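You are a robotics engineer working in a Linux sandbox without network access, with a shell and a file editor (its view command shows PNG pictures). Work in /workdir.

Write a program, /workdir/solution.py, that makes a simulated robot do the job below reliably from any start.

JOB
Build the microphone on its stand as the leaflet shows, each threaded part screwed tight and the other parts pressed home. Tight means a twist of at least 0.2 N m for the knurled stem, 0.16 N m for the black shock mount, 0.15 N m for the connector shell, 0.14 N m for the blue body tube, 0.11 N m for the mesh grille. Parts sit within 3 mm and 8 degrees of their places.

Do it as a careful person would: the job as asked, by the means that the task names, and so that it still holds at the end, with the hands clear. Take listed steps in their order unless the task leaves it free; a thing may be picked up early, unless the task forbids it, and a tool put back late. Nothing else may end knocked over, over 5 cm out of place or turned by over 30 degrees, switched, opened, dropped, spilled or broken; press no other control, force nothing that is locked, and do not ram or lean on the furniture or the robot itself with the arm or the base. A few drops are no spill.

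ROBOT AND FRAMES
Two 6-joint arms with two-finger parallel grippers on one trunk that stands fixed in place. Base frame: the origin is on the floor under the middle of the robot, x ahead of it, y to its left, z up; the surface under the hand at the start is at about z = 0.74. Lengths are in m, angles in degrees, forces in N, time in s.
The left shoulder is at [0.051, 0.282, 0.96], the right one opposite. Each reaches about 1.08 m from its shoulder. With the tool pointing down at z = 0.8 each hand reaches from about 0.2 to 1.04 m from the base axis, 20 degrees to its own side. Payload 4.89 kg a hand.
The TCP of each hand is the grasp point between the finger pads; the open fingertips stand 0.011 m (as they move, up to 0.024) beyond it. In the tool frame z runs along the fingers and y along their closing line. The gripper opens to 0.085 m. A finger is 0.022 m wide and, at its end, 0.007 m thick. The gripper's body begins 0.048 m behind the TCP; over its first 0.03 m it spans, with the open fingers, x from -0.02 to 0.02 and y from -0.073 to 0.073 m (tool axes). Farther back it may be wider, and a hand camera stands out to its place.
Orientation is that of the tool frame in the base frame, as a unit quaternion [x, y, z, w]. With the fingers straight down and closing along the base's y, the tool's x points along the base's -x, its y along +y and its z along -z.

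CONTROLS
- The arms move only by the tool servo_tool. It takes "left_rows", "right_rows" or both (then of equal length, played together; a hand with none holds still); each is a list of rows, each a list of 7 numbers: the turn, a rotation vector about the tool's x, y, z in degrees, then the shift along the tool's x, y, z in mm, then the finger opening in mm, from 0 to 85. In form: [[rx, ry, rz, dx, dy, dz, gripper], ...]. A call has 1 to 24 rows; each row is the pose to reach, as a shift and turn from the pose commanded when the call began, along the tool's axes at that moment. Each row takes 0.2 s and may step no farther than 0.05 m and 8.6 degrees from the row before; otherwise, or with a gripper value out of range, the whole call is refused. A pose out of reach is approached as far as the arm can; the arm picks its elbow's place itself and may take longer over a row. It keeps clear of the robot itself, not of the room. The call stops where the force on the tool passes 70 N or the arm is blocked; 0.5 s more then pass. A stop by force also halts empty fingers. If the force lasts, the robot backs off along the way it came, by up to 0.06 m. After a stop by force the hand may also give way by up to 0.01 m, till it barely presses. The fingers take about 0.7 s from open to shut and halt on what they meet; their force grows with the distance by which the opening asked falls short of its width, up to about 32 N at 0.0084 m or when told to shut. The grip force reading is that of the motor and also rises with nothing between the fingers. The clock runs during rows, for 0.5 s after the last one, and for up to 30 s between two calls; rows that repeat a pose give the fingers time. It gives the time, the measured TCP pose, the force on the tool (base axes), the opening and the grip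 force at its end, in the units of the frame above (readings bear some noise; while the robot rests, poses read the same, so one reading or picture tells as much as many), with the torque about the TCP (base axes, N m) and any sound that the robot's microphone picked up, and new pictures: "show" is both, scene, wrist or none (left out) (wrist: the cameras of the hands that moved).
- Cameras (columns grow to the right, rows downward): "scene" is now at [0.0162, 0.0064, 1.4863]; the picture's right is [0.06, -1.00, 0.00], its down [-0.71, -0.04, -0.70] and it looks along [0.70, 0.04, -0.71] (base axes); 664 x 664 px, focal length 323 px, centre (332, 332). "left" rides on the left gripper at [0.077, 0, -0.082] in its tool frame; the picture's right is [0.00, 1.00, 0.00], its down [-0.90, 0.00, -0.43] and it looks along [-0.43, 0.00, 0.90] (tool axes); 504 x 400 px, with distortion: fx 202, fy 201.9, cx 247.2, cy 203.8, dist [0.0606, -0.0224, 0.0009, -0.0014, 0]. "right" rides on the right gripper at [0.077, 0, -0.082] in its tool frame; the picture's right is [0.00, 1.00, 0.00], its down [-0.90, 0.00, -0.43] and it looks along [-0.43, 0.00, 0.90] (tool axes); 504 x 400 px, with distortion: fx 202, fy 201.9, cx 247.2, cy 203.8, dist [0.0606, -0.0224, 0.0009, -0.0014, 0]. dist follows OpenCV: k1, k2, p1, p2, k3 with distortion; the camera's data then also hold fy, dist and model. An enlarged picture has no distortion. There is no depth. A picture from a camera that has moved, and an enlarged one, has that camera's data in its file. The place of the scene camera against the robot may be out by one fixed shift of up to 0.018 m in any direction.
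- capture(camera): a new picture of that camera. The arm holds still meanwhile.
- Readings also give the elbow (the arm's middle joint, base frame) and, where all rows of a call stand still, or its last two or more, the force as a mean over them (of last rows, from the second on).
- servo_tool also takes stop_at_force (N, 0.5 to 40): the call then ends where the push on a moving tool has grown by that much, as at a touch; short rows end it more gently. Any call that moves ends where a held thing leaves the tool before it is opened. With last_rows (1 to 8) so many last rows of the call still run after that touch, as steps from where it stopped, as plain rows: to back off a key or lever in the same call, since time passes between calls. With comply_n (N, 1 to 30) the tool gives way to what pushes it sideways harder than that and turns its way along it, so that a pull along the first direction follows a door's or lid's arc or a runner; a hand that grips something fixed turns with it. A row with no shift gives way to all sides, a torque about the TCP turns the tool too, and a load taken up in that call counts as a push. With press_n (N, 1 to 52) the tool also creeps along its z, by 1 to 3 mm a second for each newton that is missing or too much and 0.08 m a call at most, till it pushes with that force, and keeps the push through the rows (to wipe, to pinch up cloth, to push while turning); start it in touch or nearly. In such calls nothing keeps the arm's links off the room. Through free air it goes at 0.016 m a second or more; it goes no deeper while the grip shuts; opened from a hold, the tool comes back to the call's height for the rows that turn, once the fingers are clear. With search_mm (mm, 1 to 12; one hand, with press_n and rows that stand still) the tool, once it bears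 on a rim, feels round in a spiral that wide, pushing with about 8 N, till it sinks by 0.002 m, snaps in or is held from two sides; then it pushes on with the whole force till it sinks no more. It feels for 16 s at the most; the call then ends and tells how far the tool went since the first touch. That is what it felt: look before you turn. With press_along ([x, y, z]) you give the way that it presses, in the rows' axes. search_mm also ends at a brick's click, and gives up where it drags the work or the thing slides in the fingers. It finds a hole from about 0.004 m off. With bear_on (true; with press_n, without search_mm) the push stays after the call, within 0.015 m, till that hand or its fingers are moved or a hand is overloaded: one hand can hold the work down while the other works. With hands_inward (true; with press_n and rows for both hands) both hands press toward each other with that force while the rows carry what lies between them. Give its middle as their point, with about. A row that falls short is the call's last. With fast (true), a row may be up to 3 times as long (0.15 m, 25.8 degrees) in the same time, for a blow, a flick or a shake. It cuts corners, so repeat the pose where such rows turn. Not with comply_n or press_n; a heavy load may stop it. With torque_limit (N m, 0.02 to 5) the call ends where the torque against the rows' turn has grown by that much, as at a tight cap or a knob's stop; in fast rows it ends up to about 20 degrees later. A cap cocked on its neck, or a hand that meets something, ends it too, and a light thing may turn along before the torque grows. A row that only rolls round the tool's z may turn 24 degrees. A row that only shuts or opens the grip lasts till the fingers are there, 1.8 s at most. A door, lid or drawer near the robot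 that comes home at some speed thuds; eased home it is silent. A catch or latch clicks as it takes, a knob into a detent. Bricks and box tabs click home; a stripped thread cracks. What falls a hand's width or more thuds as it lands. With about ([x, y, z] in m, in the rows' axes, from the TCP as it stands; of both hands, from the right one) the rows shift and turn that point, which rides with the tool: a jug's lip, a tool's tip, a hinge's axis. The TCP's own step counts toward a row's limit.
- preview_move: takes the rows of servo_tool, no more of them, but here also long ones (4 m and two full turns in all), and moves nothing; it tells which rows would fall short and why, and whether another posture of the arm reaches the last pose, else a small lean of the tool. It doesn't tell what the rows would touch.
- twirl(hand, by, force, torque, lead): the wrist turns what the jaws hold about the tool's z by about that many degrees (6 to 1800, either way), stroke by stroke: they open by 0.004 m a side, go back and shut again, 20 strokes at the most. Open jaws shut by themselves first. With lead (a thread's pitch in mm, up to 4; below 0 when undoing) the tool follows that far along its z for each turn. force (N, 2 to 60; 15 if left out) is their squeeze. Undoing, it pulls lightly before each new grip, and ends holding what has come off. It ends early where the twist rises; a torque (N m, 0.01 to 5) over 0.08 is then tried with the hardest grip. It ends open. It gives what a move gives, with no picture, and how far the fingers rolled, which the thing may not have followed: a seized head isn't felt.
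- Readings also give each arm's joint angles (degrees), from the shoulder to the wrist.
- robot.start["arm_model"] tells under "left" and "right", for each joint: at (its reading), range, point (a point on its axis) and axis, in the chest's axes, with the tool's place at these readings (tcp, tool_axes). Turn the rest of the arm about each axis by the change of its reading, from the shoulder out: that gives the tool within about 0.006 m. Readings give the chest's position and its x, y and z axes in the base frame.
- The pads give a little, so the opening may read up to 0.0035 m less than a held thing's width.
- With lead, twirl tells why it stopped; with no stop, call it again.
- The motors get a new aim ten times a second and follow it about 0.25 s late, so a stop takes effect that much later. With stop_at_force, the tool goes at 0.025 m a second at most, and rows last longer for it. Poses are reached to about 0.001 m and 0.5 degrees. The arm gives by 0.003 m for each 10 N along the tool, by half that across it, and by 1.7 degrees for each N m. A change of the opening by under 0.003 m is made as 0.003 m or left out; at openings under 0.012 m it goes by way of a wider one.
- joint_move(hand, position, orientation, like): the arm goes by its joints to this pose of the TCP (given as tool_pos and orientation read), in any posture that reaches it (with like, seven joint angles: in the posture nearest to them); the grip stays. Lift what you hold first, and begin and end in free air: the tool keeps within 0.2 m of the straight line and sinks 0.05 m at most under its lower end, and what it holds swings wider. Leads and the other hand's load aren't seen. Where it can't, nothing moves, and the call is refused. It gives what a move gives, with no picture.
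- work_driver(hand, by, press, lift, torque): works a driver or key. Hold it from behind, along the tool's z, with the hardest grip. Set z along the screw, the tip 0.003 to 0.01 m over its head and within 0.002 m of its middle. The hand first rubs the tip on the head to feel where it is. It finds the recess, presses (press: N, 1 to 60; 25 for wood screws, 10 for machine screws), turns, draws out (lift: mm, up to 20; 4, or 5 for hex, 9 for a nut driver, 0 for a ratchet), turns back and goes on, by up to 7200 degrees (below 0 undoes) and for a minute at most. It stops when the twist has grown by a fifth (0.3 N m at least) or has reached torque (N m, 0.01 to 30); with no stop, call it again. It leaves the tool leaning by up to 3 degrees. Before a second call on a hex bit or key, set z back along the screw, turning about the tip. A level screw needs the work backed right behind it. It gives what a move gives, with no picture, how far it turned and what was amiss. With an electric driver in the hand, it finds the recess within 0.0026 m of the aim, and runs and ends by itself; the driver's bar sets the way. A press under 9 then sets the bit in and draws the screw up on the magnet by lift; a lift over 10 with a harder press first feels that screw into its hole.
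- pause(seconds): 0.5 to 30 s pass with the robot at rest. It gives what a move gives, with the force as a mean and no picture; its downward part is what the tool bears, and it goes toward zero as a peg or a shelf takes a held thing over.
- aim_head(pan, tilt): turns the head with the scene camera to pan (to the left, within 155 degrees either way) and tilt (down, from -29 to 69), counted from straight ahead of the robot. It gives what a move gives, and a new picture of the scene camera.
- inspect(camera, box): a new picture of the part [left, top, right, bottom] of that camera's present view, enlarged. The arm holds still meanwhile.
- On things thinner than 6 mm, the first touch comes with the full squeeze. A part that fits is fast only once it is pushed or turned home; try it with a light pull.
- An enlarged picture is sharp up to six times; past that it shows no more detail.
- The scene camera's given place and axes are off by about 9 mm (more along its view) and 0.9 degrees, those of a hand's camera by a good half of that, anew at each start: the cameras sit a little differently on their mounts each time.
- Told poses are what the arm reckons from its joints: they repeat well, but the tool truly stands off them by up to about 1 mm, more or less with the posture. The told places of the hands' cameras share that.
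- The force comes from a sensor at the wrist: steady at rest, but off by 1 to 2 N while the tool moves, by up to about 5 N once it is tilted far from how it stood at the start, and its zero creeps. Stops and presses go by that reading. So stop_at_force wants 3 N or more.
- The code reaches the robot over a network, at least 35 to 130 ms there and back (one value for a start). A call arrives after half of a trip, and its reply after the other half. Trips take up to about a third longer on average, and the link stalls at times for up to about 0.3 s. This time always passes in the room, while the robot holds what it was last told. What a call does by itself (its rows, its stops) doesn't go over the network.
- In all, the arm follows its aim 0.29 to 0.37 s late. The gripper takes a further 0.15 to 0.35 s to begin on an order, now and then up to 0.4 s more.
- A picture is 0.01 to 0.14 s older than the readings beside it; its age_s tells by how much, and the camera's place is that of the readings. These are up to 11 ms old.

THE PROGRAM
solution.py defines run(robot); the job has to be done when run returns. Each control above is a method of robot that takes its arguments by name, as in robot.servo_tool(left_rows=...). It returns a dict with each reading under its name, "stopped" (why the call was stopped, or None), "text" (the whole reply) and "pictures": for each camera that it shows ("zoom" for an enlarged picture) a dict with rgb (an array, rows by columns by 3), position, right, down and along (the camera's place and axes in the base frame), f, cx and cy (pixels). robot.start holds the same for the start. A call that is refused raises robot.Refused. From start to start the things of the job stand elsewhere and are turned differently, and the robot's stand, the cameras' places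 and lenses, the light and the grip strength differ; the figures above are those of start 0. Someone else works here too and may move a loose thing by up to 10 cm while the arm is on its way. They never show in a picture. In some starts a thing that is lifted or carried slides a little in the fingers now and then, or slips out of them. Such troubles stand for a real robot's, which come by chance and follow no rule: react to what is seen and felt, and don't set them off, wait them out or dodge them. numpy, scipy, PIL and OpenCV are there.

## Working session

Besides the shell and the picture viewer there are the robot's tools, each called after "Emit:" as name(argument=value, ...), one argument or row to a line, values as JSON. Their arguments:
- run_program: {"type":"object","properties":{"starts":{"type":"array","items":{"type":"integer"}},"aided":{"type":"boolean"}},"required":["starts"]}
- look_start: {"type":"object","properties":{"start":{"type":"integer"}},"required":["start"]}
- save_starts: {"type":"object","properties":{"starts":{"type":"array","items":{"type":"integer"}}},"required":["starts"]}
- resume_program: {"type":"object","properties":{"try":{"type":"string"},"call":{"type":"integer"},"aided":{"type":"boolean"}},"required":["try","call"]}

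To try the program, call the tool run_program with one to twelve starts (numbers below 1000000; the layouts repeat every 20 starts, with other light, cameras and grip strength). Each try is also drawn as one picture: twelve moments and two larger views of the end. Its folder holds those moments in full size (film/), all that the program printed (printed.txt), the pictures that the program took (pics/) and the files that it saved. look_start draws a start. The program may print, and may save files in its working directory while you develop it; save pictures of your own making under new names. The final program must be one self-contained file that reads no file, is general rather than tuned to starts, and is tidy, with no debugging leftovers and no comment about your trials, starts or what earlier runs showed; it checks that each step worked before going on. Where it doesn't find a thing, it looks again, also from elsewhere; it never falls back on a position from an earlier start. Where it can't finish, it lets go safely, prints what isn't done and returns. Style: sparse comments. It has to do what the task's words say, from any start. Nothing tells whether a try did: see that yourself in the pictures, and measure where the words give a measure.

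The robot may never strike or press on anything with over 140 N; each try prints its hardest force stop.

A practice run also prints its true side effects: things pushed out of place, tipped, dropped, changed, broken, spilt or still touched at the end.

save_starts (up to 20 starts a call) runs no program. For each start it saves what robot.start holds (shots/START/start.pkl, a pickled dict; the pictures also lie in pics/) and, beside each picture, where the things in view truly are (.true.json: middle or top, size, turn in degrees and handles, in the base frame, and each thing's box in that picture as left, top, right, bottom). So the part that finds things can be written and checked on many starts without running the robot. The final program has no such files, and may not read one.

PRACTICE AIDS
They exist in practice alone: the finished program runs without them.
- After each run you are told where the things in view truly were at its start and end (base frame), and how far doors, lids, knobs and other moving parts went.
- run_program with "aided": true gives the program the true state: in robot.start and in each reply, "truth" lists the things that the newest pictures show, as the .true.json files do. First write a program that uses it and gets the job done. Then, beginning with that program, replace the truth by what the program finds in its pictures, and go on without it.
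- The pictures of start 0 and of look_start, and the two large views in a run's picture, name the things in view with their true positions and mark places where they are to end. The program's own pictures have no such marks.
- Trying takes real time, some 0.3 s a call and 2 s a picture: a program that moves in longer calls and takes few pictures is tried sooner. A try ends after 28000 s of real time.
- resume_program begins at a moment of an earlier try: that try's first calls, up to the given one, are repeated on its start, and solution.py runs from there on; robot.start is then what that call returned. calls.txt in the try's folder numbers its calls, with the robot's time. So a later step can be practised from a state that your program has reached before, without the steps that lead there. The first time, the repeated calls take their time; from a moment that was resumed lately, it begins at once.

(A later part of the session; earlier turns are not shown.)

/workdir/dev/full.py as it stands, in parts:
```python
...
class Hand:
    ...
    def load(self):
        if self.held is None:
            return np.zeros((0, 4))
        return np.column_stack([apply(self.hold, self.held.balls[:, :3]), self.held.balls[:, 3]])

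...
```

```bash
cd /workdir; cut -c1-200 runs/045_start18/log.txt; cat /tmp/dry1.txt
```

```text
  33    62 calibrated left [-2.5   3.18 -0.5 ] [0.55 0.55 0.34] m[0.69 0.68 0.66 0.66 0.76 0.8 ] err [0.14 0.4 ] yaw -0.3 mat [114.43 138.92 159.8 ]
  59   119 calibrated right [-1.83 -2.   -3.2 ] [-0.19 -0.12 -0.1 ] m[0.82 0.72 0.55 0.61 0.82 0.72] err [0.87 0.92] yaw -0.1 mat [117.28 141.87 162.02]
  62   151   find grille 1 1.10 err [ 1.34 -0.07  0.25] tilt 90/91
  62   151 surveyed; missing []
  62   151 ===== damper cpu 48
  69   165 stack right m[0.6  0.73] err [0.87 0.64] yaw -0.3
  76   177 sight right damper m[0.65 0.82] [1.54 1.58] err [ 1.76  1.08 -0.4 ] tilt 0/0
  84   188 took damper w38.9 f 24.5 marks 543 err [ 0.9   0.18 -1.3 ] tilt 0/3
  88   194   hover m[0.67] [ 0.05 -0.09 -0.  ]
  90   196   SLID 0.57/0.61 [-0.   0.  -0.4] 0.0 err [0.83 0.27 0.1 ] tilt 0/3
  98   206   hop [-0.27  0.12 -0.4 ] S [-0.1  0.5  1.4]
  99   208  . servo {'press_n': 8.0}   z47.9 F [0.4, -0.4, 1.3] tz 0.01 j6 -62.7 w41.6
 101   210   hold 0.38/0.42 err [ 0.8   0.58 -0.3 ] tilt 0/3
 103   214  . servo {'press_n': 14}   z43.4 F [-2.4, 1.1, 13.7] tz -0.02 j6 -62.7 w41.6
 113   232 upright damper m[0.8  0.79] err [1.24 1.08 0.05] tilt 0/0 over seat [ 0.59 -0.55]
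 113   232 ===== stem cpu 50
 121   249 sight left stem m[0.59 0.49] [0.79 0.78] err [-0.46 -0.21 -0.  ] tilt 90/90
 121   249 shift stem left cost 3.1 lean 40->50 tilt 0 w26 to [0.58 0.28]
 129   267 took stem w25.7 f 35.5 marks 591 err [-0.5  -0.31  0.1 ] tilt 90/90
 134   277   hold 0.14/0.22 err [-0.21  0.18  0.32] tilt 1/0
 148   302 stack left m[0.74 0.64] err [0.38 0.4 ] yaw -0.4
 155   314 sight left stem m[0.53 0.57] [0.6 0.6] err [0.49 0.21 0.  ] tilt 0/0
 163   325 took stem w26.1 f 37.7 marks 630 err [-0.31  0.11  0.  ] tilt 0/0
 164   327 !! in touch the stem slipped out of the fingers ['touch', 'servo', 'fail']
 172   331   find stem 6 0.89 err [-4.37 -1.01 -6.  ] tilt 90/0
 172   331    stem err [-4.37 -1.01 -6.  ] tilt 90/0
 172   331 surveyed; missing []
 180   354 sight left stem m[0.57 0.54] [0.59 0.6 ] err [-0.05  0.32  0.  ] tilt 0/0
 187   369 stack left m[0.63 0.62] err [0.36 0.36] yaw -0.3
 195   380 took stem w25.7 f 35.6 marks 606 err [-0.13  0.43  0.  ] tilt 0/0
 199   386   hover m[0.6] [-0.43  0.01  0.  ]
 201   388   SLID 0.64/0.67 [-0.03  0.   -0.  ] 1.0 err [0.43 0.52 0.21] tilt 1/0
 209   400   hop [-0.39  0.5  -4.5 ]  [-1.3  0.3 -0.6]
 211   401   hold 0.58/0.58 err [ 0.02 -0.18 -0.4 ] tilt 0/1
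 230   517  . twirl 960.0 + 79.0 the twist at the w z59.3 j6 -150.7 w39.6
 232   520    yaws [('foot', -90.0), ('stem', 104.0)]
 234   529  . servo {'torque_limit': 0.27}  stopped in row 18  z59.4 F [-0.1, -0.6, -0.3] tz -0.06 j6 -50.2 w25.7
 237   531    yaws [('foot', -90.0), ('stem', 87.0)]
 238   543  . twirl 0 + 0.0 the twist at the w z59.4 j6 -33.0 w38.3
 240   544    yaws [('foot', -90.0), ('stem', 91.0)]
 242   548  . servo {'torque_limit': 0.27}  stopped in row 5 ( z59.3 F [-1.1, 0.6, -0.2] tz -0.06 j6 -36.9 w25.7
 245   550    yaws [('foot', -90.0), ('stem', 89.0)]
 255   565 upright stem m[0.56 0.63] err [0.2  0.34 0.32] tilt 0/0 over seat [ 0.2  -0.18]
 255   565 ===== mount cpu 69
 262   576 stack left m[0.59 0.59] err [0.34 0.3 ] yaw -0.4
 269   588 sight left mount m[0.51 0.43] [0.81 0.84] err [ 0.9  -0.23  0.2 ] tilt 0/0
 277   598 took mount w53.5 f 31.9 marks 2136 err [ 0.5  -0.23 -0.7 ] tilt 0/0
 281   606   hover m[0.63] [-0.11 -0.1  -0.  ]
 283   607   hold 0.59/0.60 err [ 0.09 -0.45 -0.5 ] tilt 0/0
 291   620   hop [-0.03 -0.22 -4.5 ]  [-1.4 -0.3 -0.7]
 293   621   hold 0.60/0.60 err [ 0.29  0.15 -0.2 ] tilt 0/0
 312   735  . twirl 960.0 + 79.0 the twist at the w z98.9 j6 28.3 w66.7
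 314   739    yaws [('foot', -90.0), ('stem', 95.0), ('mount', -135.0)]
 316   747  . servo {'torque_limit': 0.34}  stopped in row 24  z99.1 F [-0.4, -0.2, 0.2] tz -0.28 j6 109.7 w54.8
 319   750    yaws [('foot', -90.0), ('stem', 83.0), ('mount', -157.0)]
 320   761  . twirl 0 + 0.0 the twist at the w z99.5 j6 132.0 w68.3
 322   762    yaws [('foot', -90.0), ('stem', 83.0), ('mount', -155.0)]
 324   766  . servo {'torque_limit': 0.34}  stopped in row 9 ( z99.7 F [-0.2, 0.0, -0.1] tz -0.24 j6 124.3 w53.1
 327   768    yaws [('foot', -90.0), ('stem', 82.0), ('mount', -159.0)]
 337   783 upright mount m[0.48 0.49] err [ 0.11  0.26 -0.26] tilt 0/0 over seat [ 0.19 -0.16]
 337   783 ===== shell cpu 72
 344   794 stack left m[0.53 0.51] err [0.29 0.61] yaw -0.3
 351   807 sight left shell m[0.68 0.59] [1.35 1.33] err [ 0.29 -0.05 -0.6 ] tilt 0/0
 359   817 took shell w47.5 f 35.1 marks 1497 err [ 0.29  0.13 -0.4 ] tilt 0/0
 363   825   hover m[0.65] [-0.2  -0.51  0.  ]
 365   826   hold 0.62/0.63 err [ 0.39 -0.3   0.  ] tilt 0/0
 373   839   hop [ 0.3  -0.11 -4.2 ]  [-0.7 -0.6 -0.9]
 375   840   hold 0.68/0.68 err [ 0.59 -0.5  -0.7 ] tilt 0/0
 394   958  . twirl 960.0 + 79.0 the twist at the w z111.2 j6 -75.1 w70.9
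 396   961    yaws [('foot', -90.0), ('stem', 82.0), ('mount', -159.0), ('shell', 21.0)]
 398   967  . servo {'torque_limit': 0.5}  stopped in row 21  z111.0 F [-0.9, -0.3, 0.4] tz 0.01 j6 7.4 w47.5
 401   970    yaws [('foot', -90.0), ('stem', 79.0), ('mount', -162.0), ('shell', 2.0)]
 402   983  . twirl 0 + 0.0 the twist at the w z111.3 j6 27.1 w70.9
 404   984    yaws [('foot', -90.0), ('stem', 75.0), ('mount', -166.0), ('shell', 1.0)]
 406   988  . servo {'torque_limit': 0.5}  stopped in row 6 ( z111.5 F [-0.7, 0.1, 0.0] tz 0.03 j6 23.9 w47.9
 409   990    yaws [('foot', -90.0), ('stem', 75.0), ('mount', -166.0), ('shell', -2.0)]
 419  1005 upright shell m[0.64 0.63] err [ 0.03  0.43 -0.07] tilt 0/0 over seat [ 0.3  -0.47]
 419  1005 ===== transformer cpu 76
 426  1017 stack left m[0.58 0.65] err [0.11 0.49] yaw -0.3
 426  1017 foot left err [0.11 0.49] yaw -0.3
 433  1029 stack left m[0.6  0.51] err [0.14 0.51] yaw -0.3
 440  1043 sight left transformer m[0.65 0.61] [1.3  1.36] err [0.06 0.36 0.25] tilt 0/0 yaw -2.3
 448  1054 took transformer w33.7 f 34.4 marks 591 err [-0.23  0.32  0.25] tilt 0/0 yaw -2.3
 453  1065   hover m[0.66] [-0.23 -0.26  0.  ]
 455  1066   hold 0.37/0.38 err [-0.11  0.23  0.25] tilt 0/0 yaw -2.2
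 463  1078   hop [-0.58 -0.2  -1.9 ] S [-1.1 -0.6  0.8]
 464  1080  . servo {'press_n': 20.0} ['heard: snap']  z134.0 F [-4.2, -0.2, 17.1] tz 0.04 j6 11.6 w33.7
 466  1084  . servo {'press_n': 26}   z131.6 F [-3.4, 0.5, 26.1] tz 0.03 j6 11.6 w33.7
 469  1088 !! in build_in the left hand fell short ['build_in', 'release', 'line', 'follow', 'fail']
 479  1096 surveyed; missing []
 486  1111 stack right m[0.66 0.62] err [0.65 0.89] yaw -0.2
 486  1111 foot right err [0.65 0.89] yaw -0.2
 493  1124 stack right m[0.57 0.59] err [0.86 0.93] yaw -0.2
 500  1135 upright transformer m[0.6  0.61] err [0.59 1.   0.39] tilt 0/0 yaw 0.7 over seat [ 0.29 -0.16]
 508  1145 took transformer w34.0 f 35.8 marks 597 err [ 0.9  -0.14  0.68] tilt 0/0 yaw 0.7
 510  1149  . servo {'press_n': 26}   z132.2 F [-0.9, -4.8, 27.2] tz 0.02 j6 -155.9 w34.0
 513  1154 !! in build_in the right hand fell short ['build_in', 'release', 'line', 'follow', 'fail']
 523  1166 surveyed; missing []
 530  1182 stack right m[0.62 0.57] err [0.69 0.94] yaw -0.2
 530  1182 foot right err [0.69 0.94] yaw -0.2
 537  1194 stack right m[0.49 0.59] err [0.76 1.05] yaw -0.3
 544  1205 upright transformer m[0.6  0.61] err [0.8  0.81 0.12] tilt 0/0 yaw -0.1 over seat [ 0.26 -0.43]
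 552  1215 took transformer w33.7 f 35.0 marks 579 err [0.53 0.97 0.32] tilt 0/0 yaw -0.1
 554  1219  . servo {'press_n': 26}   z132.3 F [-4.1, -1.3, 25.2] tz 0.01 j6 145.2 w33.7
 557  1223 !! in build_in the right hand fell short ['build_in', 'release', 'line', 'follow', 'fail']
 565  1228 surveyed; missing []
 571  1239 stack right m[0.65 0.6 ] err [0.75 0.96] yaw -0.3
 571  1239 foot right err [0.75 0.96] yaw -0.3
 578  1251 stack right m[0.56 0.54] err [0.97 0.85] yaw -0.2
 585  1262 upright transformer m[0.67 0.54] err [0.65 0.82 0.57] tilt 0/0 yaw 0.6 over seat [0.3  0.02]
 593  1272 took transformer w33.7 f 34.2 marks 579 err [0.33 0.64 0.67] tilt 0/0 yaw -0.4
 595  1276  . servo {'press_n': 26}   z132.2 F [-3.4, -4.0, 25.6] tz 0.0 j6 85.7 w33.7
 598  1281 !! in build_in the right hand fell short ['build_in', 'release', 'line', 'follow', 'fail']
 598  1281 GUARD
 598  1281 end cpu 92
20 tube^l(3.1 39>50 w47) stem^l(3.1 40>49 w26) circ^l(3.0 42>49 w30) deck~r(1.1 10>10 w22) caps~r(6.0 5>5 w32) caps^l(4.1 45>50 w32) gril^r(3.2 30>59 w50) 90s 4867 rows
21 stem^l(3.1 40>49 w26) circ~r(6.4 1>1 w30) circ^l(4.2 42>49 w30) tube^r(2.9 39>50 w47) caps~l(5.9 4>4 w32) caps^r(4.2 45>50 w32) gril^r(2.5 39>50 w50) 115s 5244 rows
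22 tube^r(3.7 19>70 w47) stem^l(3.1 40>49 w26) circ^r(4.0 55>20 w30) caps~r(7.1 4>4 w42) caps^r(4.2 45>50 w32) gril~r(3.8 0>0 w50) gril^r(2.3 39>50 w50) 68s 4797 rows
23 stem^l(3.3 30>59 w26) circ^r(4.6 16>59 w30) tube^l(4.8 24>70 w47) caps^r(4.6 44>52 w32) gril~r(3.9 0>0 w50) gril^r(2.3 39>50 w50) 64s 4987 rows
24 stem^l(4.0 19>70 w26) circ^r(4.0 42>49 w30) tube^r(3.2 19>70 w47) caps~r(5.9 16>16 w32) caps^r(4.6 44>52 w32) gril~r(4.3 20>20 w50) gril^r(2.5 40>49 w50) 46s 4774 rows
25 gril^r(2.7 39>50 w50) stem^l(3.1 39>50 w26) circ~r(6.0 18>18 w30) circ^r(4.0 41>50 w30) tube^r(2.5 39>50 w47) FAIL capsule: the capsule can't be got ready ['prepare'] 152s 5972 rows
26 stem^r(3.2 40>49 w26) circ~r(5.5 1>1 w30) circ^r(3.9 42>49 w30) tube~r(5.3 15>15 w47) tube^r(2.5 39>50 w47) deck~r(1.7 19>19 w22) caps^r(4.4 45>50 w32) gril^l(3.2 30>59 w50) 70s 5249 rows
27 stem~l(4.3 0>0 w26) stem^l(3.1 39>50 w26) circ^r(4.2 41>50 w30) tube^l(3.5 19>70 w47) deck~r(1.1 10>9 w22) caps^r(4.7 44>52 w32) gril^r(4.3 24>70 w50) 50s 4865 rows
28 stem^r(3.1 40>49 w26) circ~l(5.6 1>1 w30) circ^r(4.1 41>50 w30) tube~r(3.9 0>0 w47) tube^r(2.4 39>50 w47) deck~r(1.3 9>9 w22) caps~r(6.0 4>4 w32) caps^r(4.3 45>50 w32) gril~r(3.9 10>10 w50) gril^r(2.3 40>49 w50) 65s 5336 rows
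29 stem^l(4.0 19>70 w26) circ^r(4.1 41>50 w30) tube^r(2.4 39>50 w47) deck~r(1.2 9>9 w22) caps~r(5.9 5>5 w32) caps^r(4.2 45>49 w32) gril^l(2.9 39>50 w50) 63s 4939 rows
30 stem~r(4.0 0>0 w26) stem^r(3.0 39>50 w26) circ^r(4.1 41>50 w30) tube^r(2.5 40>49 w47) deck~r(1.3 9>9 w22) caps~l(6.0 4>4 w32) caps^l(4.8 35>59 w32) gril^r(3.1 30>59 w50) 70s 5257 rows
31 stem^r(3.0 39>50 w26) circ~l(5.8 1>1 w30) circ^l(4.2 42>49 w30) tube~r(3.9 0>0 w47) tube^r(2.4 39>50 w47) deck~r(1.8 19>19 w22) caps~r(4.8 4>4 w32) caps^r(4.1 45>50 w32) gril^r(4.0 69>20 w50) 65s 5290 rows
32 stem^l(3.1 40>49 w26) circ^r(3.9 42>49 w30) tube~r(4.2 10>10 w47) tube^r(2.4 40>49 w47) deck~r(1.4 9>10 w22) caps~r(4.8 4>4 w32) caps^r(4.3 45>50 w32) gril~r(3.9 10>10 w50) gril^r(2.3 40>49 w50) 65s 5083 rows
33 stem^l(3.5 30>59 w26) circ^r(3.9 42>49 w30) tube^r(2.4 39>50 w47) caps^r(4.5 54>40 w32) gril^l(3.3 19>70 w50) 53s 4716 rows
34 gril^l(2.8 39>50 w50) stem^l(3.1 40>49 w26) circ~r(5.5 1>1 w30) circ^r(4.0 42>49 w30) tube^r(3.1 49>40 w47) caps~r(5.9 14>14 w32) caps^r(4.3 45>49 w32) 70s 4879 rows
35 stem~l(4.1 0>0 w26) stem^l(3.2 39>50 w26) circ^r(4.0 41>50 w30) tube^r(3.9 42>50 w47) caps^r(4.5 45>50 w32) gril~l(4.2 10>10 w50) gril^r(2.3 40>49 w50) 72s 4925 rows
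36 gril^r(2.5 39>50 w50) stem^l(3.1 39>50 w26) circ^r(4.1 32>59 w30) tube^l(4.4 19>70 w47) deck~r(1.7 20>20 w22) caps~l(5.1 4>4 w32) caps^r(4.1 45>49 w32) 80s 5117 rows
37 tube~r(4.9 20>20 w47) stem^l(3.1 39>50 w26) circ^r(3.9 42>49 w30) tube^l(2.6 40>49 w47) caps^r(4.9 65>29 w32) gril~l(4.2 9>10 w50) gril^r(2.3 40>49 w50) 109s 5129 rows
38 stem^l(3.1 40>49 w26) circ~r(6.3 1>1 w30) circ^r(3.9 42>50 w30) tube^r(3.9 19>70 w47) caps~l(6.0 4>4 w32) caps^r(4.2 45>50 w32) gril^r(3.8 42>50 w50) 54s 5037 rows
39 stem^l(3.1 40>49 w26) circ~r(8.9 18>18 w30) FAIL circuit board: the right hand has no free way ['prepare', 'co', 'carry_out', 'put_down', 'travel'] 20s 1708 rows
```

```bash
cd /workdir; cut -c1-170 runs/045_start3/log.txt | head -40; sed -n 462,471p runs/045_start18/calls.txt | cut -c1-400; sed -n 158,166p runs/045_start18/calls.txt | cut -c1-400
```

```text
  33    64 calibrated left [-1.17 -3.56 -4.52] [ 0.37 -0.32 -0.67] m[0.77 0.82 0.63 0.55 0.71 0.85] err [0.11 0.  ] yaw -0.2 mat [ 73.    87.68 101.6 ]
  57   117 calibrated right [-1.12 -1.03 -1.68] [-0.35 -0.06  0.32] m[0.76 0.7  0.59 0.51 0.67 0.83] err [-0.11  0.37] yaw -0.5 mat [ 89.35 103.43 118.01]
  57   117   find circuit board 6 0.62 err [-3.63  0.15  6.99] tilt 92/76 yaw 1.9
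  57   117   find grille 6 0.75 err [-0.36 -0.83  0.25] tilt 90/90
  57   117 surveyed; missing []
  57   117 ===== damper cpu 51
  65   165 stack left m[0.64 0.6 ] err [ 0.01 -0.04] yaw -0.2
  72   178 sight left damper m[0.89 0.84] [1.96 1.97] err [ 0.14 -0.57 -0.4 ] tilt 0/0
  80   190 took damper w38.9 f 26.4 marks 540 err [ 0.07 -0.79 -0.1 ] tilt 0/0
  84   197   hover m[0.74] [0.06 0.27 0.  ]
  86   198   hold 0.59/0.59 err [-0.04 -0.22  0.1 ] tilt 0/0
  94   212   hop [-0.02 -0.13 -4.4 ]  [ 0.1 -0.3  0.3]
  96   213   hold 0.48/0.48 err [-0.   -0.18  0.2 ] tilt 0/0
  98   220  . servo {'press_n': 14}   z43.8 F [-3.2, 2.6, 15.4] tz -0.04 j6 -15.3 w41.5
 108   238 upright damper m[0.82 0.84] err [ 0.14 -0.33 -0.13] tilt 1/0 over seat [ 0.29 -0.73]
 108   238 ===== stem cpu 53
 115   251 sight left stem m[0.59 0.63] [0.64 0.74] err [-0.24 -0.03 -0.  ] tilt 90/90
 115   251 shift stem left cost 3.1 lean 50->40 tilt 0 w26 to [0.48 0.39]
 123   270 took stem w25.6 f 35.6 marks 570 err [ 0.2  -0.17  0.1 ] tilt 90/90
 128   280   hold 0.43/0.46 err [ 0.02 -0.44  0.96] tilt 0/0
 142   307 stack left m[0.66 0.66] err [ 0.25 -0.1 ] yaw -0.2
 149   320 sight left stem m[0.59 0.65] [0.7  0.71] err [ 0.56 -0.29 -0.  ] tilt 0/0
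 157   332 took stem w25.6 f 35.7 marks 588 err [ 0.41 -0.2  -0.  ] tilt 0/0
 159   337  . STOP stopped in row 6 (left hand): the held thing left the tool; the commanded pose is now the measured one [-0.1, 0.9, -0.3]
 159   337 !! in build_in the stem slipped out of the fingers ['build_in', 'mate', 'travel', 'follow', 'servo', 'fail']
 167   340   find stem 6 0.52 err [-3.87 -1.76 -6.  ] tilt 90/0
 167   340 surveyed; missing []
 174   362 stack left m[0.67 0.74] err [-0.02 -0.14] yaw -0.2
 181   376 sight left stem m[0.63 0.6 ] [0.49 0.51] err [ 0.32  0.29 -0.  ] tilt 0/0
 189   388 took stem w25.6 f 34.4 marks 594 err [ 0.3   0.33 -0.  ] tilt 0/0
 193   394   hover m[0.72] [0.09 0.29 0.  ]
 195   396   SLID 0.69/0.72 [ 0.   0.  -0.4] 0.0 err [ 0.17 -0.66  0.41] tilt 0/0
 203   410   hop [ 0.56  0.21 -4.3 ]  [-0.2  0.2 -0.5]
 205   411   hold 0.62/0.65 err [0.43 0.1  0.7 ] tilt 0/0
 224   531  . twirl 960.0 + 76.0 the twist at the w z61.5 j6 -130.8 w38.9
 226   535    yaws [('foot', -9.0), ('stem', -143.0)]
 228   542  . servo {'torque_limit': 0.27}  stopped in row 17  z61.5 F [-0.1, 0.2, 0.7] tz -0.07 j6 -30.6 w25.6
 231   545    yaws [('foot', -9.0), ('stem', -159.0)]
 232   557  . twirl 0 + 0.0 the twist at the w z61.6 j6 -15.1 w38.4
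 234   558    yaws [('foot', -9.0), ('stem', -157.0)]
462 1073.9 s servo_tool
463 1078.0 s servo_tool
464 1080.0 s servo_tool
465 1081.1 s servo_tool
466 1083.7 s servo_tool
467 1085.3 s servo_tool
468 1086.7 s pause
469 1088.5 s servo_tool
470 1089.8 s servo_tool
471 1092.8 s servo_tool
158 318.1 s servo_tool
159 321.1 s servo_tool
160 322.2 s pause
161 323.6 s servo_tool
162 324.6 s pause
163 324.7 s inspect
164 327.1 s servo_tool
165 330.7 s servo_tool
166 330.8 s capture
```

View /workdir/runs/045_start3/film.png

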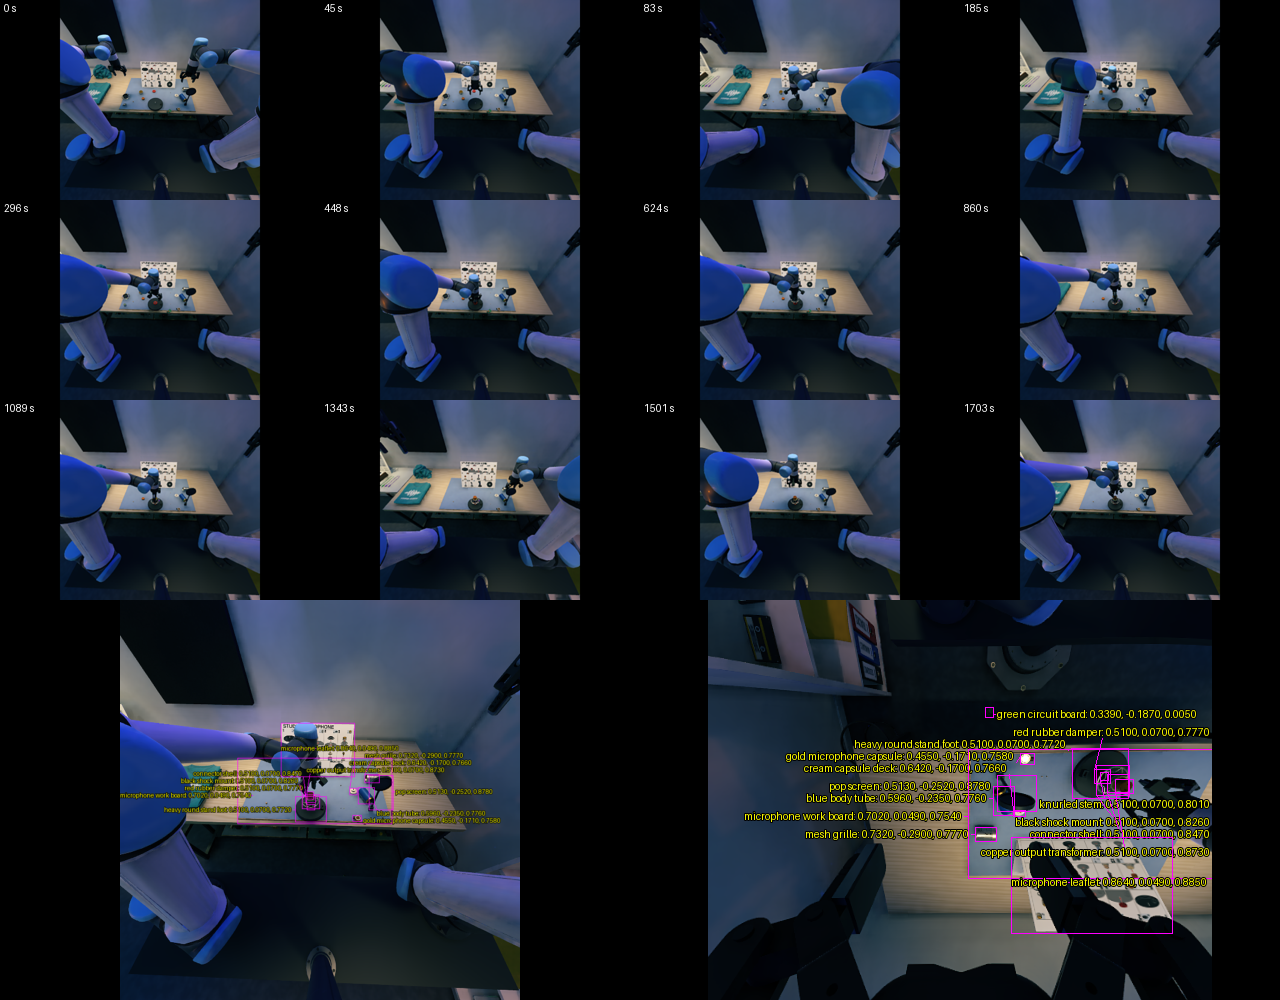

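```bash
cd /workdir; grep -n -i "circuit\|heard\|survey\|STOP " runs/045_start3/log.txt | cut -c1-170; ls runs/045_start3/film; python - <<'EOF'
import cv2,glob,numpy as np
fs=sorted(glob.glob('/workdir/runs/045_start3/film/*'))
ims=[cv2.imread(f) for f in fs[:12]]; print(ims[0].shape)
s=ims[0].shape[0]/200
t=[cv2.resize(im[int(85*s):int(130*s),int(70*s):int(150*s)],(400,225),interpolation=cv2.INTER_CUBIC) for im in ims]
t=[np.clip((x/255.)**.6*255,0,255).astype(np.uint8) for x in t]
cv2.imwrite('/tmp/m.png',np.vstack([np.hstack(t[i:i+3]) for i in range(0,12,3)]))
EOF
```

```text
3:  57   117   find circuit board 6 0.62 err [-3.63  0.15  6.99] tilt 92/76 yaw 1.9
5:  57   117 surveyed; missing []
24: 159   337  . STOP stopped in row 6 (left hand): the held thing left the tool; the commanded pose is now the measured one [-0.1, 0.9, -0.3]
27: 167   340 surveyed; missing []
87: 457  1182  . servo {'press_n': 20.0} ['heard: snap']  z134.4 F [-1.5, -0.7, 16.4] tz 0.02 j6 -89.9 w33.6
90: 471  1198   find circuit board 6 0.47 err [204.73 -80.86 771.5 ] tilt 0/92 yaw -61.1
91: 491  1344   find circuit board 1 0.65 err [157.95  21.85 771.5 ] tilt 0/92 yaw 64.8
92: 491  1344    circuit board err [157.95  21.85 771.5 ] tilt 0/92 yaw 64.8
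93: 491  1344 surveyed; missing []
101: 549  1530   find circuit board 1 0.35 err [163.45  17.99 771.5 ] tilt 0/92 yaw 60.8
102: 549  1530    circuit board err [163.45  17.99 771.5 ] tilt 0/92 yaw 60.8
103: 549  1530 surveyed; missing []
111: 597  1631   find circuit board 1 0.50 err [136.76 -10.42 771.5 ] tilt 0/92 yaw 65.7
112: 597  1631    circuit board err [136.76 -10.42 771.5 ] tilt 0/92 yaw 65.7
113: 597  1631 surveyed; missing []
00_0s.png
01_45s.png
02_83s.png
03_185s.png
04_296s.png
05_448s.png
06_624s.png
07_860s.png
08_1089s.png
09_1343s.png
10_1501s.png
11_1703s.png
(400, 640, 3)
```

View /tmp/m.png

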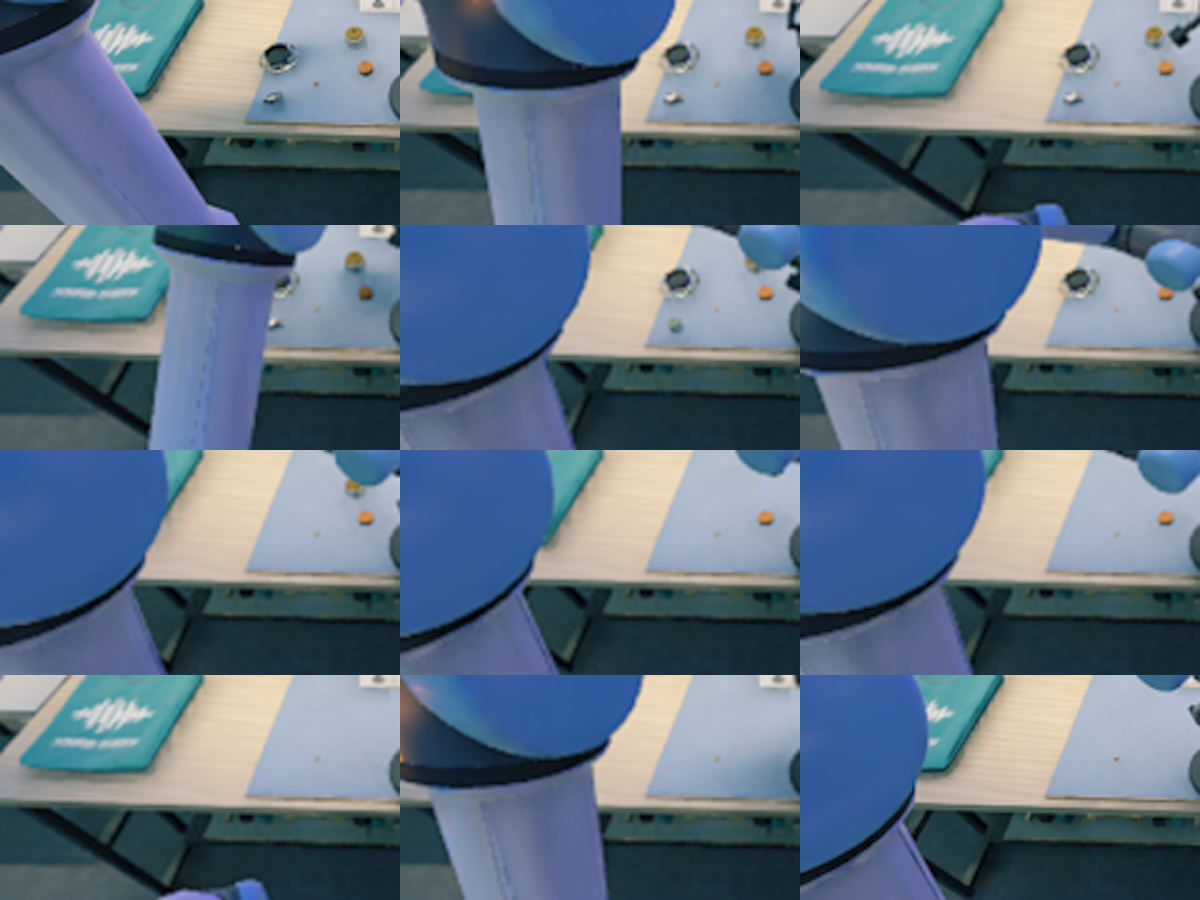

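```bash
cd /workdir; python - <<'EOF'
import cv2,glob,numpy as np
fs=sorted(glob.glob('/workdir/runs/045_start3/film/*'))
ims=[cv2.imread(f) for f in fs[:12]]
t=[cv2.resize(im[190:245,290:400],(330,165),interpolation=cv2.INTER_CUBIC) for im in ims]
t=[np.clip((x/255.)**.6*255,0,255).astype(np.uint8) for x in t]
cv2.imwrite('/tmp/m.png',np.vstack([np.hstack(t[i:i+4]) for i in range(0,12,4)]))
EOF
ls runs/045_start3/pics | sed -n 1,400p | awk 'NR%12==0' | tr '\n' ' '
```

```text
006_zoom.png 015_zoom.png 041_zoom.png 070_zoom.png 100_zoom.png 135_zoom.png 173_zoom.png 194_zoom.png 208_zoom.png 264_left.png 291_zoom.png 318_zoom.png 372_zoom.png 399_zoom.png 448_left.png 474_zoom.png 500_zoom.png 522_zoom.png 541_zoom.png 563_zoom.png 586_zoom.png 601_zoom.png 623_zoom.png 647_zoom.png 663_zoom.png 
```

View /tmp/m.png

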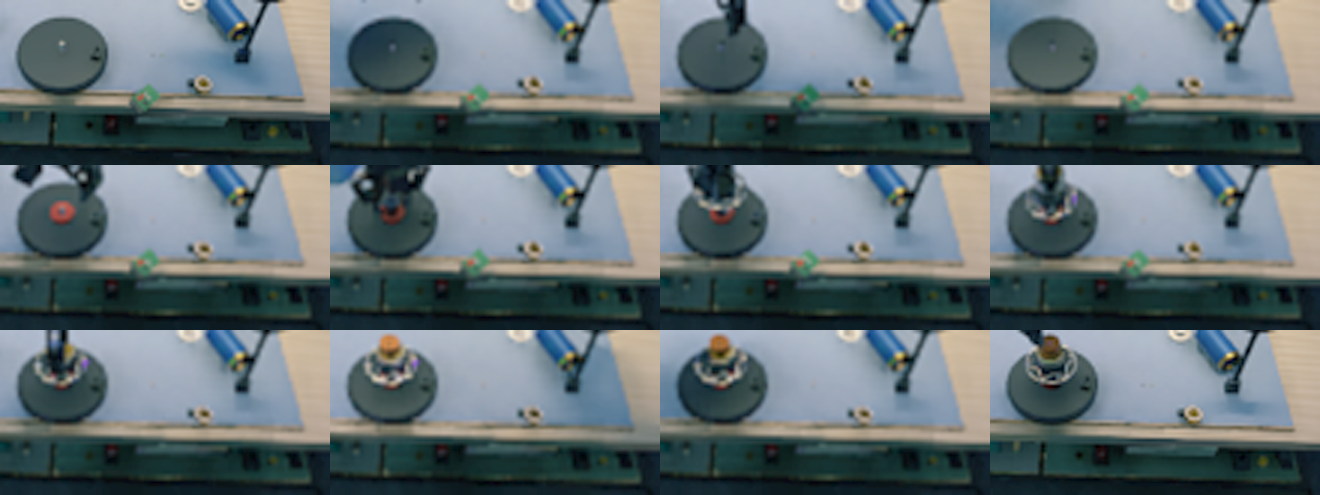

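```bash
cd /workdir; ls runs/045_start3/o01[4-8]*; sed -n 156,161p runs/045_start3/calls.txt; python - <<'EOF'
import json,glob
for r in ('045_start3','045_start18'):
  for f in sorted(glob.glob(f'/workdir/runs/{r}/pics/1[5-9]*.true.json'))+sorted(glob.glob(f'/workdir/runs/{r}/pics/20*.true.json')):
    for t in json.load(open(f))['things']:
        if 'stem' in t['name']: print(r,f[-20:],t.get('centre'),t.get('tilt'))
EOF
ls runs/045_start3/pics | sed -n 150,175p | tr '\n' ' '; grep -n "stem" runs/045_start0/log.txt runs/045_start5/log.txt | cut -c1-170
```

```text
runs/045_start3/o0142_stack.jpg
runs/045_start3/o0149_sightstem.jpg
runs/045_start3/o0174_stack.jpg
runs/045_start3/o0181_sightstem.jpg
156 331.5 s pause
157 331.6 s inspect
158 334.6 s servo_tool
159 336.7 s servo_tool
160 340.3 s servo_tool
161 340.4 s capture
358_left.png 361_left.json 361_left.png 366_left.json 366_left.png 372_zoom.json 372_zoom.png 376_zoom.json 376_zoom.png 380_zoom.json 380_zoom.png 384_zoom.json 384_zoom.png 387_zoom.json 387_zoom.png 391_zoom.json 391_zoom.png 399_zoom.json 399_zoom.png 403_zoom.json 403_zoom.png 406_zoom.json 406_zoom.png 416_zoom.json 416_zoom.png 440_left.json runs/045_start0/log.txt:9:  68   175 sight left stem m[0.55 0.52] [0.57 0.63] err [0.5  0.13 0.  ] tilt 90/90
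runs/045_start0/log.txt:10:  68   175 shift stem left cost 3.1 lean 40->50 tilt 0 w26 to [0.5  0.18]
runs/045_start0/log.txt:11:  76   192 took stem w25.9 f 31.0 marks 594 err [0.39 0.09 0.  ] tilt 90/90
runs/045_start0/log.txt:26: 167   375 ===== stem cpu 86
runs/045_start0/log.txt:28: 181   399 sight left stem m[0.55 0.58] [0.66 0.67] err [0.76 0.5  0.  ] tilt 0/0
runs/045_start0/log.txt:29: 189   410 took stem w25.6 f 30.5 marks 591 err [ 0.64 -0.   -0.  ] tilt 0/0
runs/045_start0/log.txt:35: 226   553    yaws [('foot', -5.0), ('stem', -122.0)]
runs/045_start0/log.txt:37: 231   563    yaws [('foot', -5.0), ('stem', -132.0)]
runs/045_start0/log.txt:39: 234   576    yaws [('foot', -5.0), ('stem', -129.0)]
runs/045_start0/log.txt:41: 239   581    yaws [('foot', -5.0), ('stem', -131.0)]
runs/045_start0/log.txt:42: 249   597 upright stem m[0.61 0.62] err [0.56 0.06 0.3 ] tilt 0/0 over seat [ 0.46 -0.2 ]
runs/045_start0/log.txt:52: 308   776    yaws [('foot', -5.0), ('stem', -124.0), ('mount', -112.0)]
runs/045_start0/log.txt:54: 313   787    yaws [('foot', -5.0), ('stem', -138.0), ('mount', -132.0)]
runs/045_start0/log.txt:56: 316   800    yaws [('foot', -5.0), ('stem', -139.0), ('mount', -131.0)]
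runs/045_start0/log.txt:58: 321   808    yaws [('foot', -5.0), ('stem', -141.0), ('mount', -134.0)]
runs/045_start0/log.txt:69: 390  1006    yaws [('foot', -5.0), ('stem', -141.0), ('mount', -134.0), ('shell', 29.0)]
runs/045_start0/log.txt:71: 395  1014    yaws [('foot', -5.0), ('stem', -143.0), ('mount', -137.0), ('shell', 12.0)]
runs/045_start0/log.txt:73: 398  1028    yaws [('foot', -5.0), ('stem', -146.0), ('mount', -140.0), ('shell', 10.0)]
runs/045_start0/log.txt:75: 403  1034    yaws [('foot', -5.0), ('stem', -146.0), ('mount', -140.0), ('shell', 8.0)]
runs/045_start5/log.txt:20: 146   342 ===== stem cpu 76
runs/045_start5/log.txt:21: 153   355 sight left stem m[0.57 0.52] [0.66 0.67] err [-0.39 -0.01  0.  ] tilt 90/90
runs/045_start5/log.txt:22: 153   355 shift stem left cost 3.1 lean 40->50 tilt 0 w26 to [0.53 0.17]
runs/045_start5/log.txt:23: 161   372 took stem w25.7 f 37.1 marks 411 err [-0.43 -0.07  0.12] tilt 90/90
runs/045_start5/log.txt:26: 187   421 sight left stem m[0.63 0.6 ] [0.68 0.7 ] err [ 0.13 -0.48  0.  ] tilt 0/0
runs/045_start5/log.txt:27: 195   432 took stem w25.1 f 34.7 marks 564 err [ 0.1  -0.41  0.1 ] tilt 0/0
runs/045_start5/log.txt:33: 232   626    yaws [('foot', -92.0), ('stem', 90.0)]
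runs/045_start5/log.txt:35: 237   636    yaws [('foot', -92.0), ('stem', 78.0)]
runs/045_start5/log.txt:37: 240   650    yaws [('foot', -92.0), ('stem', 85.0)]
runs/045_start5/log.txt:39: 245   659    yaws [('foot', -92.0), ('stem', 78.0)]
runs/045_start5/log.txt:40: 255   676 upright stem m[0.66 0.67] err [-0.16 -0.39  0.61] tilt 1/0 over seat [0.67 0.11]
runs/045_start5/log.txt:50: 314   860    yaws [('foot', -92.0), ('stem', 84.0), ('mount', 26.0)]
runs/045_start5/log.txt:52: 319   872    yaws [('foot', -92.0), ('stem', 72.0), ('mount', 7.0)]
runs/045_start5/log.txt:54: 322   885    yaws [('foot', -92.0), ('stem', 70.0), ('mount', 6.0)]
runs/045_start5/log.txt:56: 327   891    yaws [('foot', -92.0), ('stem', 69.0), ('mount', 4.0)]
runs/045_start5/log.txt:67: 396  1144    yaws [('foot', -92.0), ('stem', 70.0), ('mount', 4.0), ('shell', 127.0)]
runs/045_start5/log.txt:69: 401  1154    yaws [('foot', -92.0), ('stem', 68.0), ('mount', 2.0), ('shell', 108.0)]
runs/045_start5/log.txt:71: 404  1168    yaws [('foot', -92.0), ('stem', 64.0), ('mount', -1.0), ('shell', 107.0)]
runs/045_start5/log.txt:73: 409  1174    yaws [('foot', -92.0), ('stem', 64.0), ('mount', -1.0), ('shell', 104.0)]
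```

```bash
cd /workdir; cat dev/mont.py | head -20; ls runs/045_start3/pics/*.png | sed -n 64,84p | xargs -n1 basename | tr '\n' ' '; python - <<'EOF'
import json,glob,cv2,numpy as np
fs=[f for f in sorted(glob.glob('/workdir/runs/045_start3/pics/*_zoom.png')) if 150<=int(f.split('/')[-1][:3])<=215]
for f in fs:
    j=json.load(open(f[:-4]+'.json')); print(f[-12:],np.round(j['position'],3))
ims=[cv2.resize(cv2.imread(f),(300,240)) for f in fs]; ims+= [ims[0]*0]*(-len(ims)%4)
cv2.imwrite('/tmp/m.png',np.vstack([np.hstack(ims[i:i+4]) for i in range(0,len(ims),4)]))
EOF
```

```text
import sys,glob
from PIL import Image, ImageDraw
def mont(files,cols,out,size=None,gamma=1.0):
    ims=[Image.open(f).convert('RGB') for f in files]
    w,h=size or (max(i.width for i in ims),max(i.height for i in ims))
    rows=(len(ims)+cols-1)//cols
    W=Image.new('RGB',(cols*w,rows*h))
    for k,(im,f) in enumerate(zip(ims,files)):
        if size:
            s=min(w/im.width,h/im.height); im=im.resize((int(im.width*s),int(im.height*s)),Image.LANCZOS)
        if gamma!=1: im=im.point([int(255*(i/255)**gamma) for i in range(256)]*3)
        ImageDraw.Draw(im).text((2,2),f.split('/')[-1],fill=(255,255,0))
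        W.paste(im,((k%cols)*w,(k//cols)*h))
    W.save(out)
if __name__=='__main__':
    import argparse
    a=argparse.ArgumentParser(); a.add_argument('files',nargs='+'); a.add_argument('-c',type=int,default=3); a.add_argument('-o',default='/tmp/m.png'); a.add_argument('-s',type=int,nargs=2); a.add_argument('-g',type=float,default=1.0)
    a=a.parse_args(); mont(a.files,a.c,a.o,a.s,a.g)
284_zoom.png 288_zoom.png 291_zoom.png 296_zoom.png 299_zoom.png 303_zoom.png 311_zoom.png 316_zoom.png 318_zoom.png 328_zoom.png 352_left.png 358_left.png 361_left.png 366_left.png 372_zoom.png 376_zoom.png 380_zoom.png 384_zoom.png 387_zoom.png 391_zoom.png 399_zoom.png 155_zoom.png [0.402 0.293 0.827]
166_zoom.png [0.443 0.108 0.946]
170_zoom.png [0.586 0.07  0.945]
173_zoom.png [0.52  0.455 0.921]
178_zoom.png [0.415 0.35  0.922]
186_zoom.png [0.415 0.35  0.865]
192_zoom.png [0.009 0.004 1.476]
193_zoom.png [0.009 0.004 1.476]
194_zoom.png [0.009 0.004 1.476]
195_zoom.png [0.009 0.004 1.476]
196_zoom.png [0.009 0.004 1.476]
197_zoom.png [0.009 0.004 1.476]
200_zoom.png [0.51  0.147 0.945]
205_zoom.png [0.472 0.003 0.945]
208_zoom.png [0.526 0.269 0.921]
212_zoom.png [0.421 0.373 0.922]
```

View /tmp/m.png

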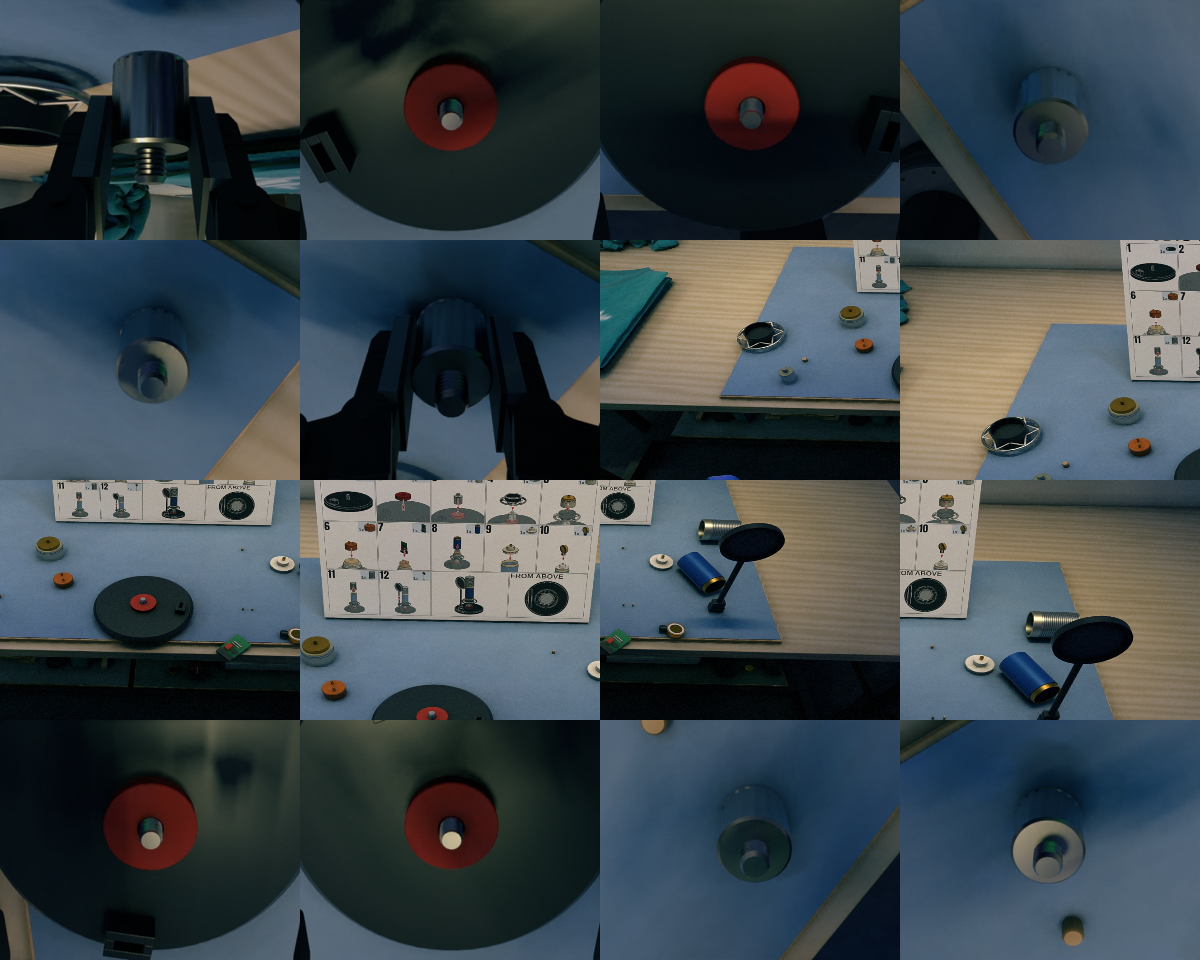

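```bash
cd /workdir; grep -h -i "press\|snap" runs/0[0-3]*/printed.txt | cut -c1-260 | sed -n 1,400p | awk 'NR%6==0' | head -30; grep -n -A6 "def press\|def push" dev/exp.py dev/base.py | head -50; grep -n -B1 -A3 "servo {'press" runs/04[0-4]*/log.txt | grep -A3 "transformer\|26" | cut -c1-200 | head -20
```

```text
press15 t=507.6 p=[0.5866, -0.0008, 0.8972] F=[-2.7, 2.1, 15.1] T=[0.02, 0.07, 0.0] w=0.0337 f=30.0 j6=27.3 
press16 t=690.4 p=[0.5837, -0.0016, 0.8844] F=[-2.5, 2.0, 7.3] T=[0.02, -0.03, 0.02] w=0.034 f=32.0 j6=-62.8 ['heard: snap']
press16 t=805.0 p=[0.5622, -0.0059, 0.9139] F=[2.0, -0.6, 16.4] T=[0.04, -0.3, 0.01] w=0.03 f=37.0 j6=31.7 ['heard: snap']
press16 t=1034.7 p=[0.5838, -0.0014, 0.9701] F=[-0.2, -1.8, 16.6] T=[0.14, 0.26, 0.01] w=0.0215 f=33.2 j6=27.0 
press16 t=1236.6 p=[0.5841, -0.0014, 0.9961] F=[-2.5, 0.4, 15.2] T=[0.1, 0.01, 0.03] w=0.0089 f=37.7 j6=-63.2 
press22 t=1517.0 p=[0.5192, -0.0033, 1.0406] F=[1.7, 0.0, 21.2] T=[0.14, 0.22, -0.01] w=0.0116 f=37.4 j6=120.6 
dev/exp.py:133:def presses(robot,h,k,fs,**kw):
dev/exp.py-134-    for f in fs:
dev/exp.py-135-        h.servo([h.aim]*6,press_n=f,**kw); log(h,f'press{f}'); tr(robot,h.world,k)
dev/exp.py-136-def lying(centre,head,length,tilt=90):
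dev/exp.py-137-    a=turn(EZ,head)@turn(EY,tilt-90)@EX; x=unit(np.cross(EZ,a)); return pose(np.array(centre)-a*length/2,np.stack([x,np.cross(a,x),a],1))
dev/exp.py-138-def direct(h,k,P,U,width,hg,d=0.004,ign=(),extra=.012,ts=(45,55,35,62,28)):
dev/exp.py-139-    best=None; a=axis_of(P); y=axis_of(P,0); up=axis_of(P,1)*np.sign(axis_of(P,1)[2])
runs/041_start0/log.txt:24: 117   266  . servo {'press_n': 14}   z43.6 F [-2.2, 0.9, 13.7] tz 0.03 j6 -55.5 w41.9
runs/041_start0/log.txt-25- 127   283 upright damper m[0.75 0.75] err [0.23 0.1  0.53] tilt 0/0 over seat [0.75 0.43]
runs/041_start0/log.txt-26- 127   283 ===== stem cpu 61
runs/041_start0/log.txt-27- 137   310 !! in sight the stem is not where it was
--
runs/041_start0/log.txt-151- 524  1376   hop [-0.15 -0.09 -0.1 ] S [ 0.2 -0.8 -0.3]
--
runs/041_start0/log.txt:154: 529  1384  . servo {'press_n': 26}   z131.5 F [-2.1, 0.1, 24.8] tz -0.02 j6 5.9 w33.3
runs/041_start0/log.txt-155- 539  1400 upright transformer m[0.54 0.61] err [0.04 0.31 0.88] tilt 0/0 yaw 1.5 over seat [0.04 1.63]
runs/041_start0/log.txt-156- 547  1404    tube err [ 1.1  -5.11  0.9 ] tilt 90/89
runs/041_start0/log.txt-157- 547  1404 surveyed; missing []
--
runs/041_start0/log.txt-163- 576  1455 took transformer w33.3 f 29.3 hold off plan [ 0.01 -0.    0.47]
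runs/041_start0/log.txt:164: 578  1459  . servo {'press_n': 26}   z131.6 F [-5.2, 0.7, 25.7] tz -0.01 j6 141.8 w33.3
runs/041_start0/log.txt-165- 588  1476 upright transformer m[0.6  0.54] err [0.07 0.31 0.7 ] tilt 0/0 yaw 1.6 over seat [0.05 1.45]
runs/041_start0/log.txt-166- 588  1476 ===== circuit board cpu 226
runs/041_start0/log.txt-167- 595  1488 sight left circuit board m[0.65 0.61] [1.42 1.44] err [ 0.4   0.02 -0.01] tilt 92/92 yaw 0.3
--
runs/041_start0/log.txt-180- 658  1599   hop [-0.39 -0.19 -0.2 ] S [-0.8  0.2  0.3]
--
```

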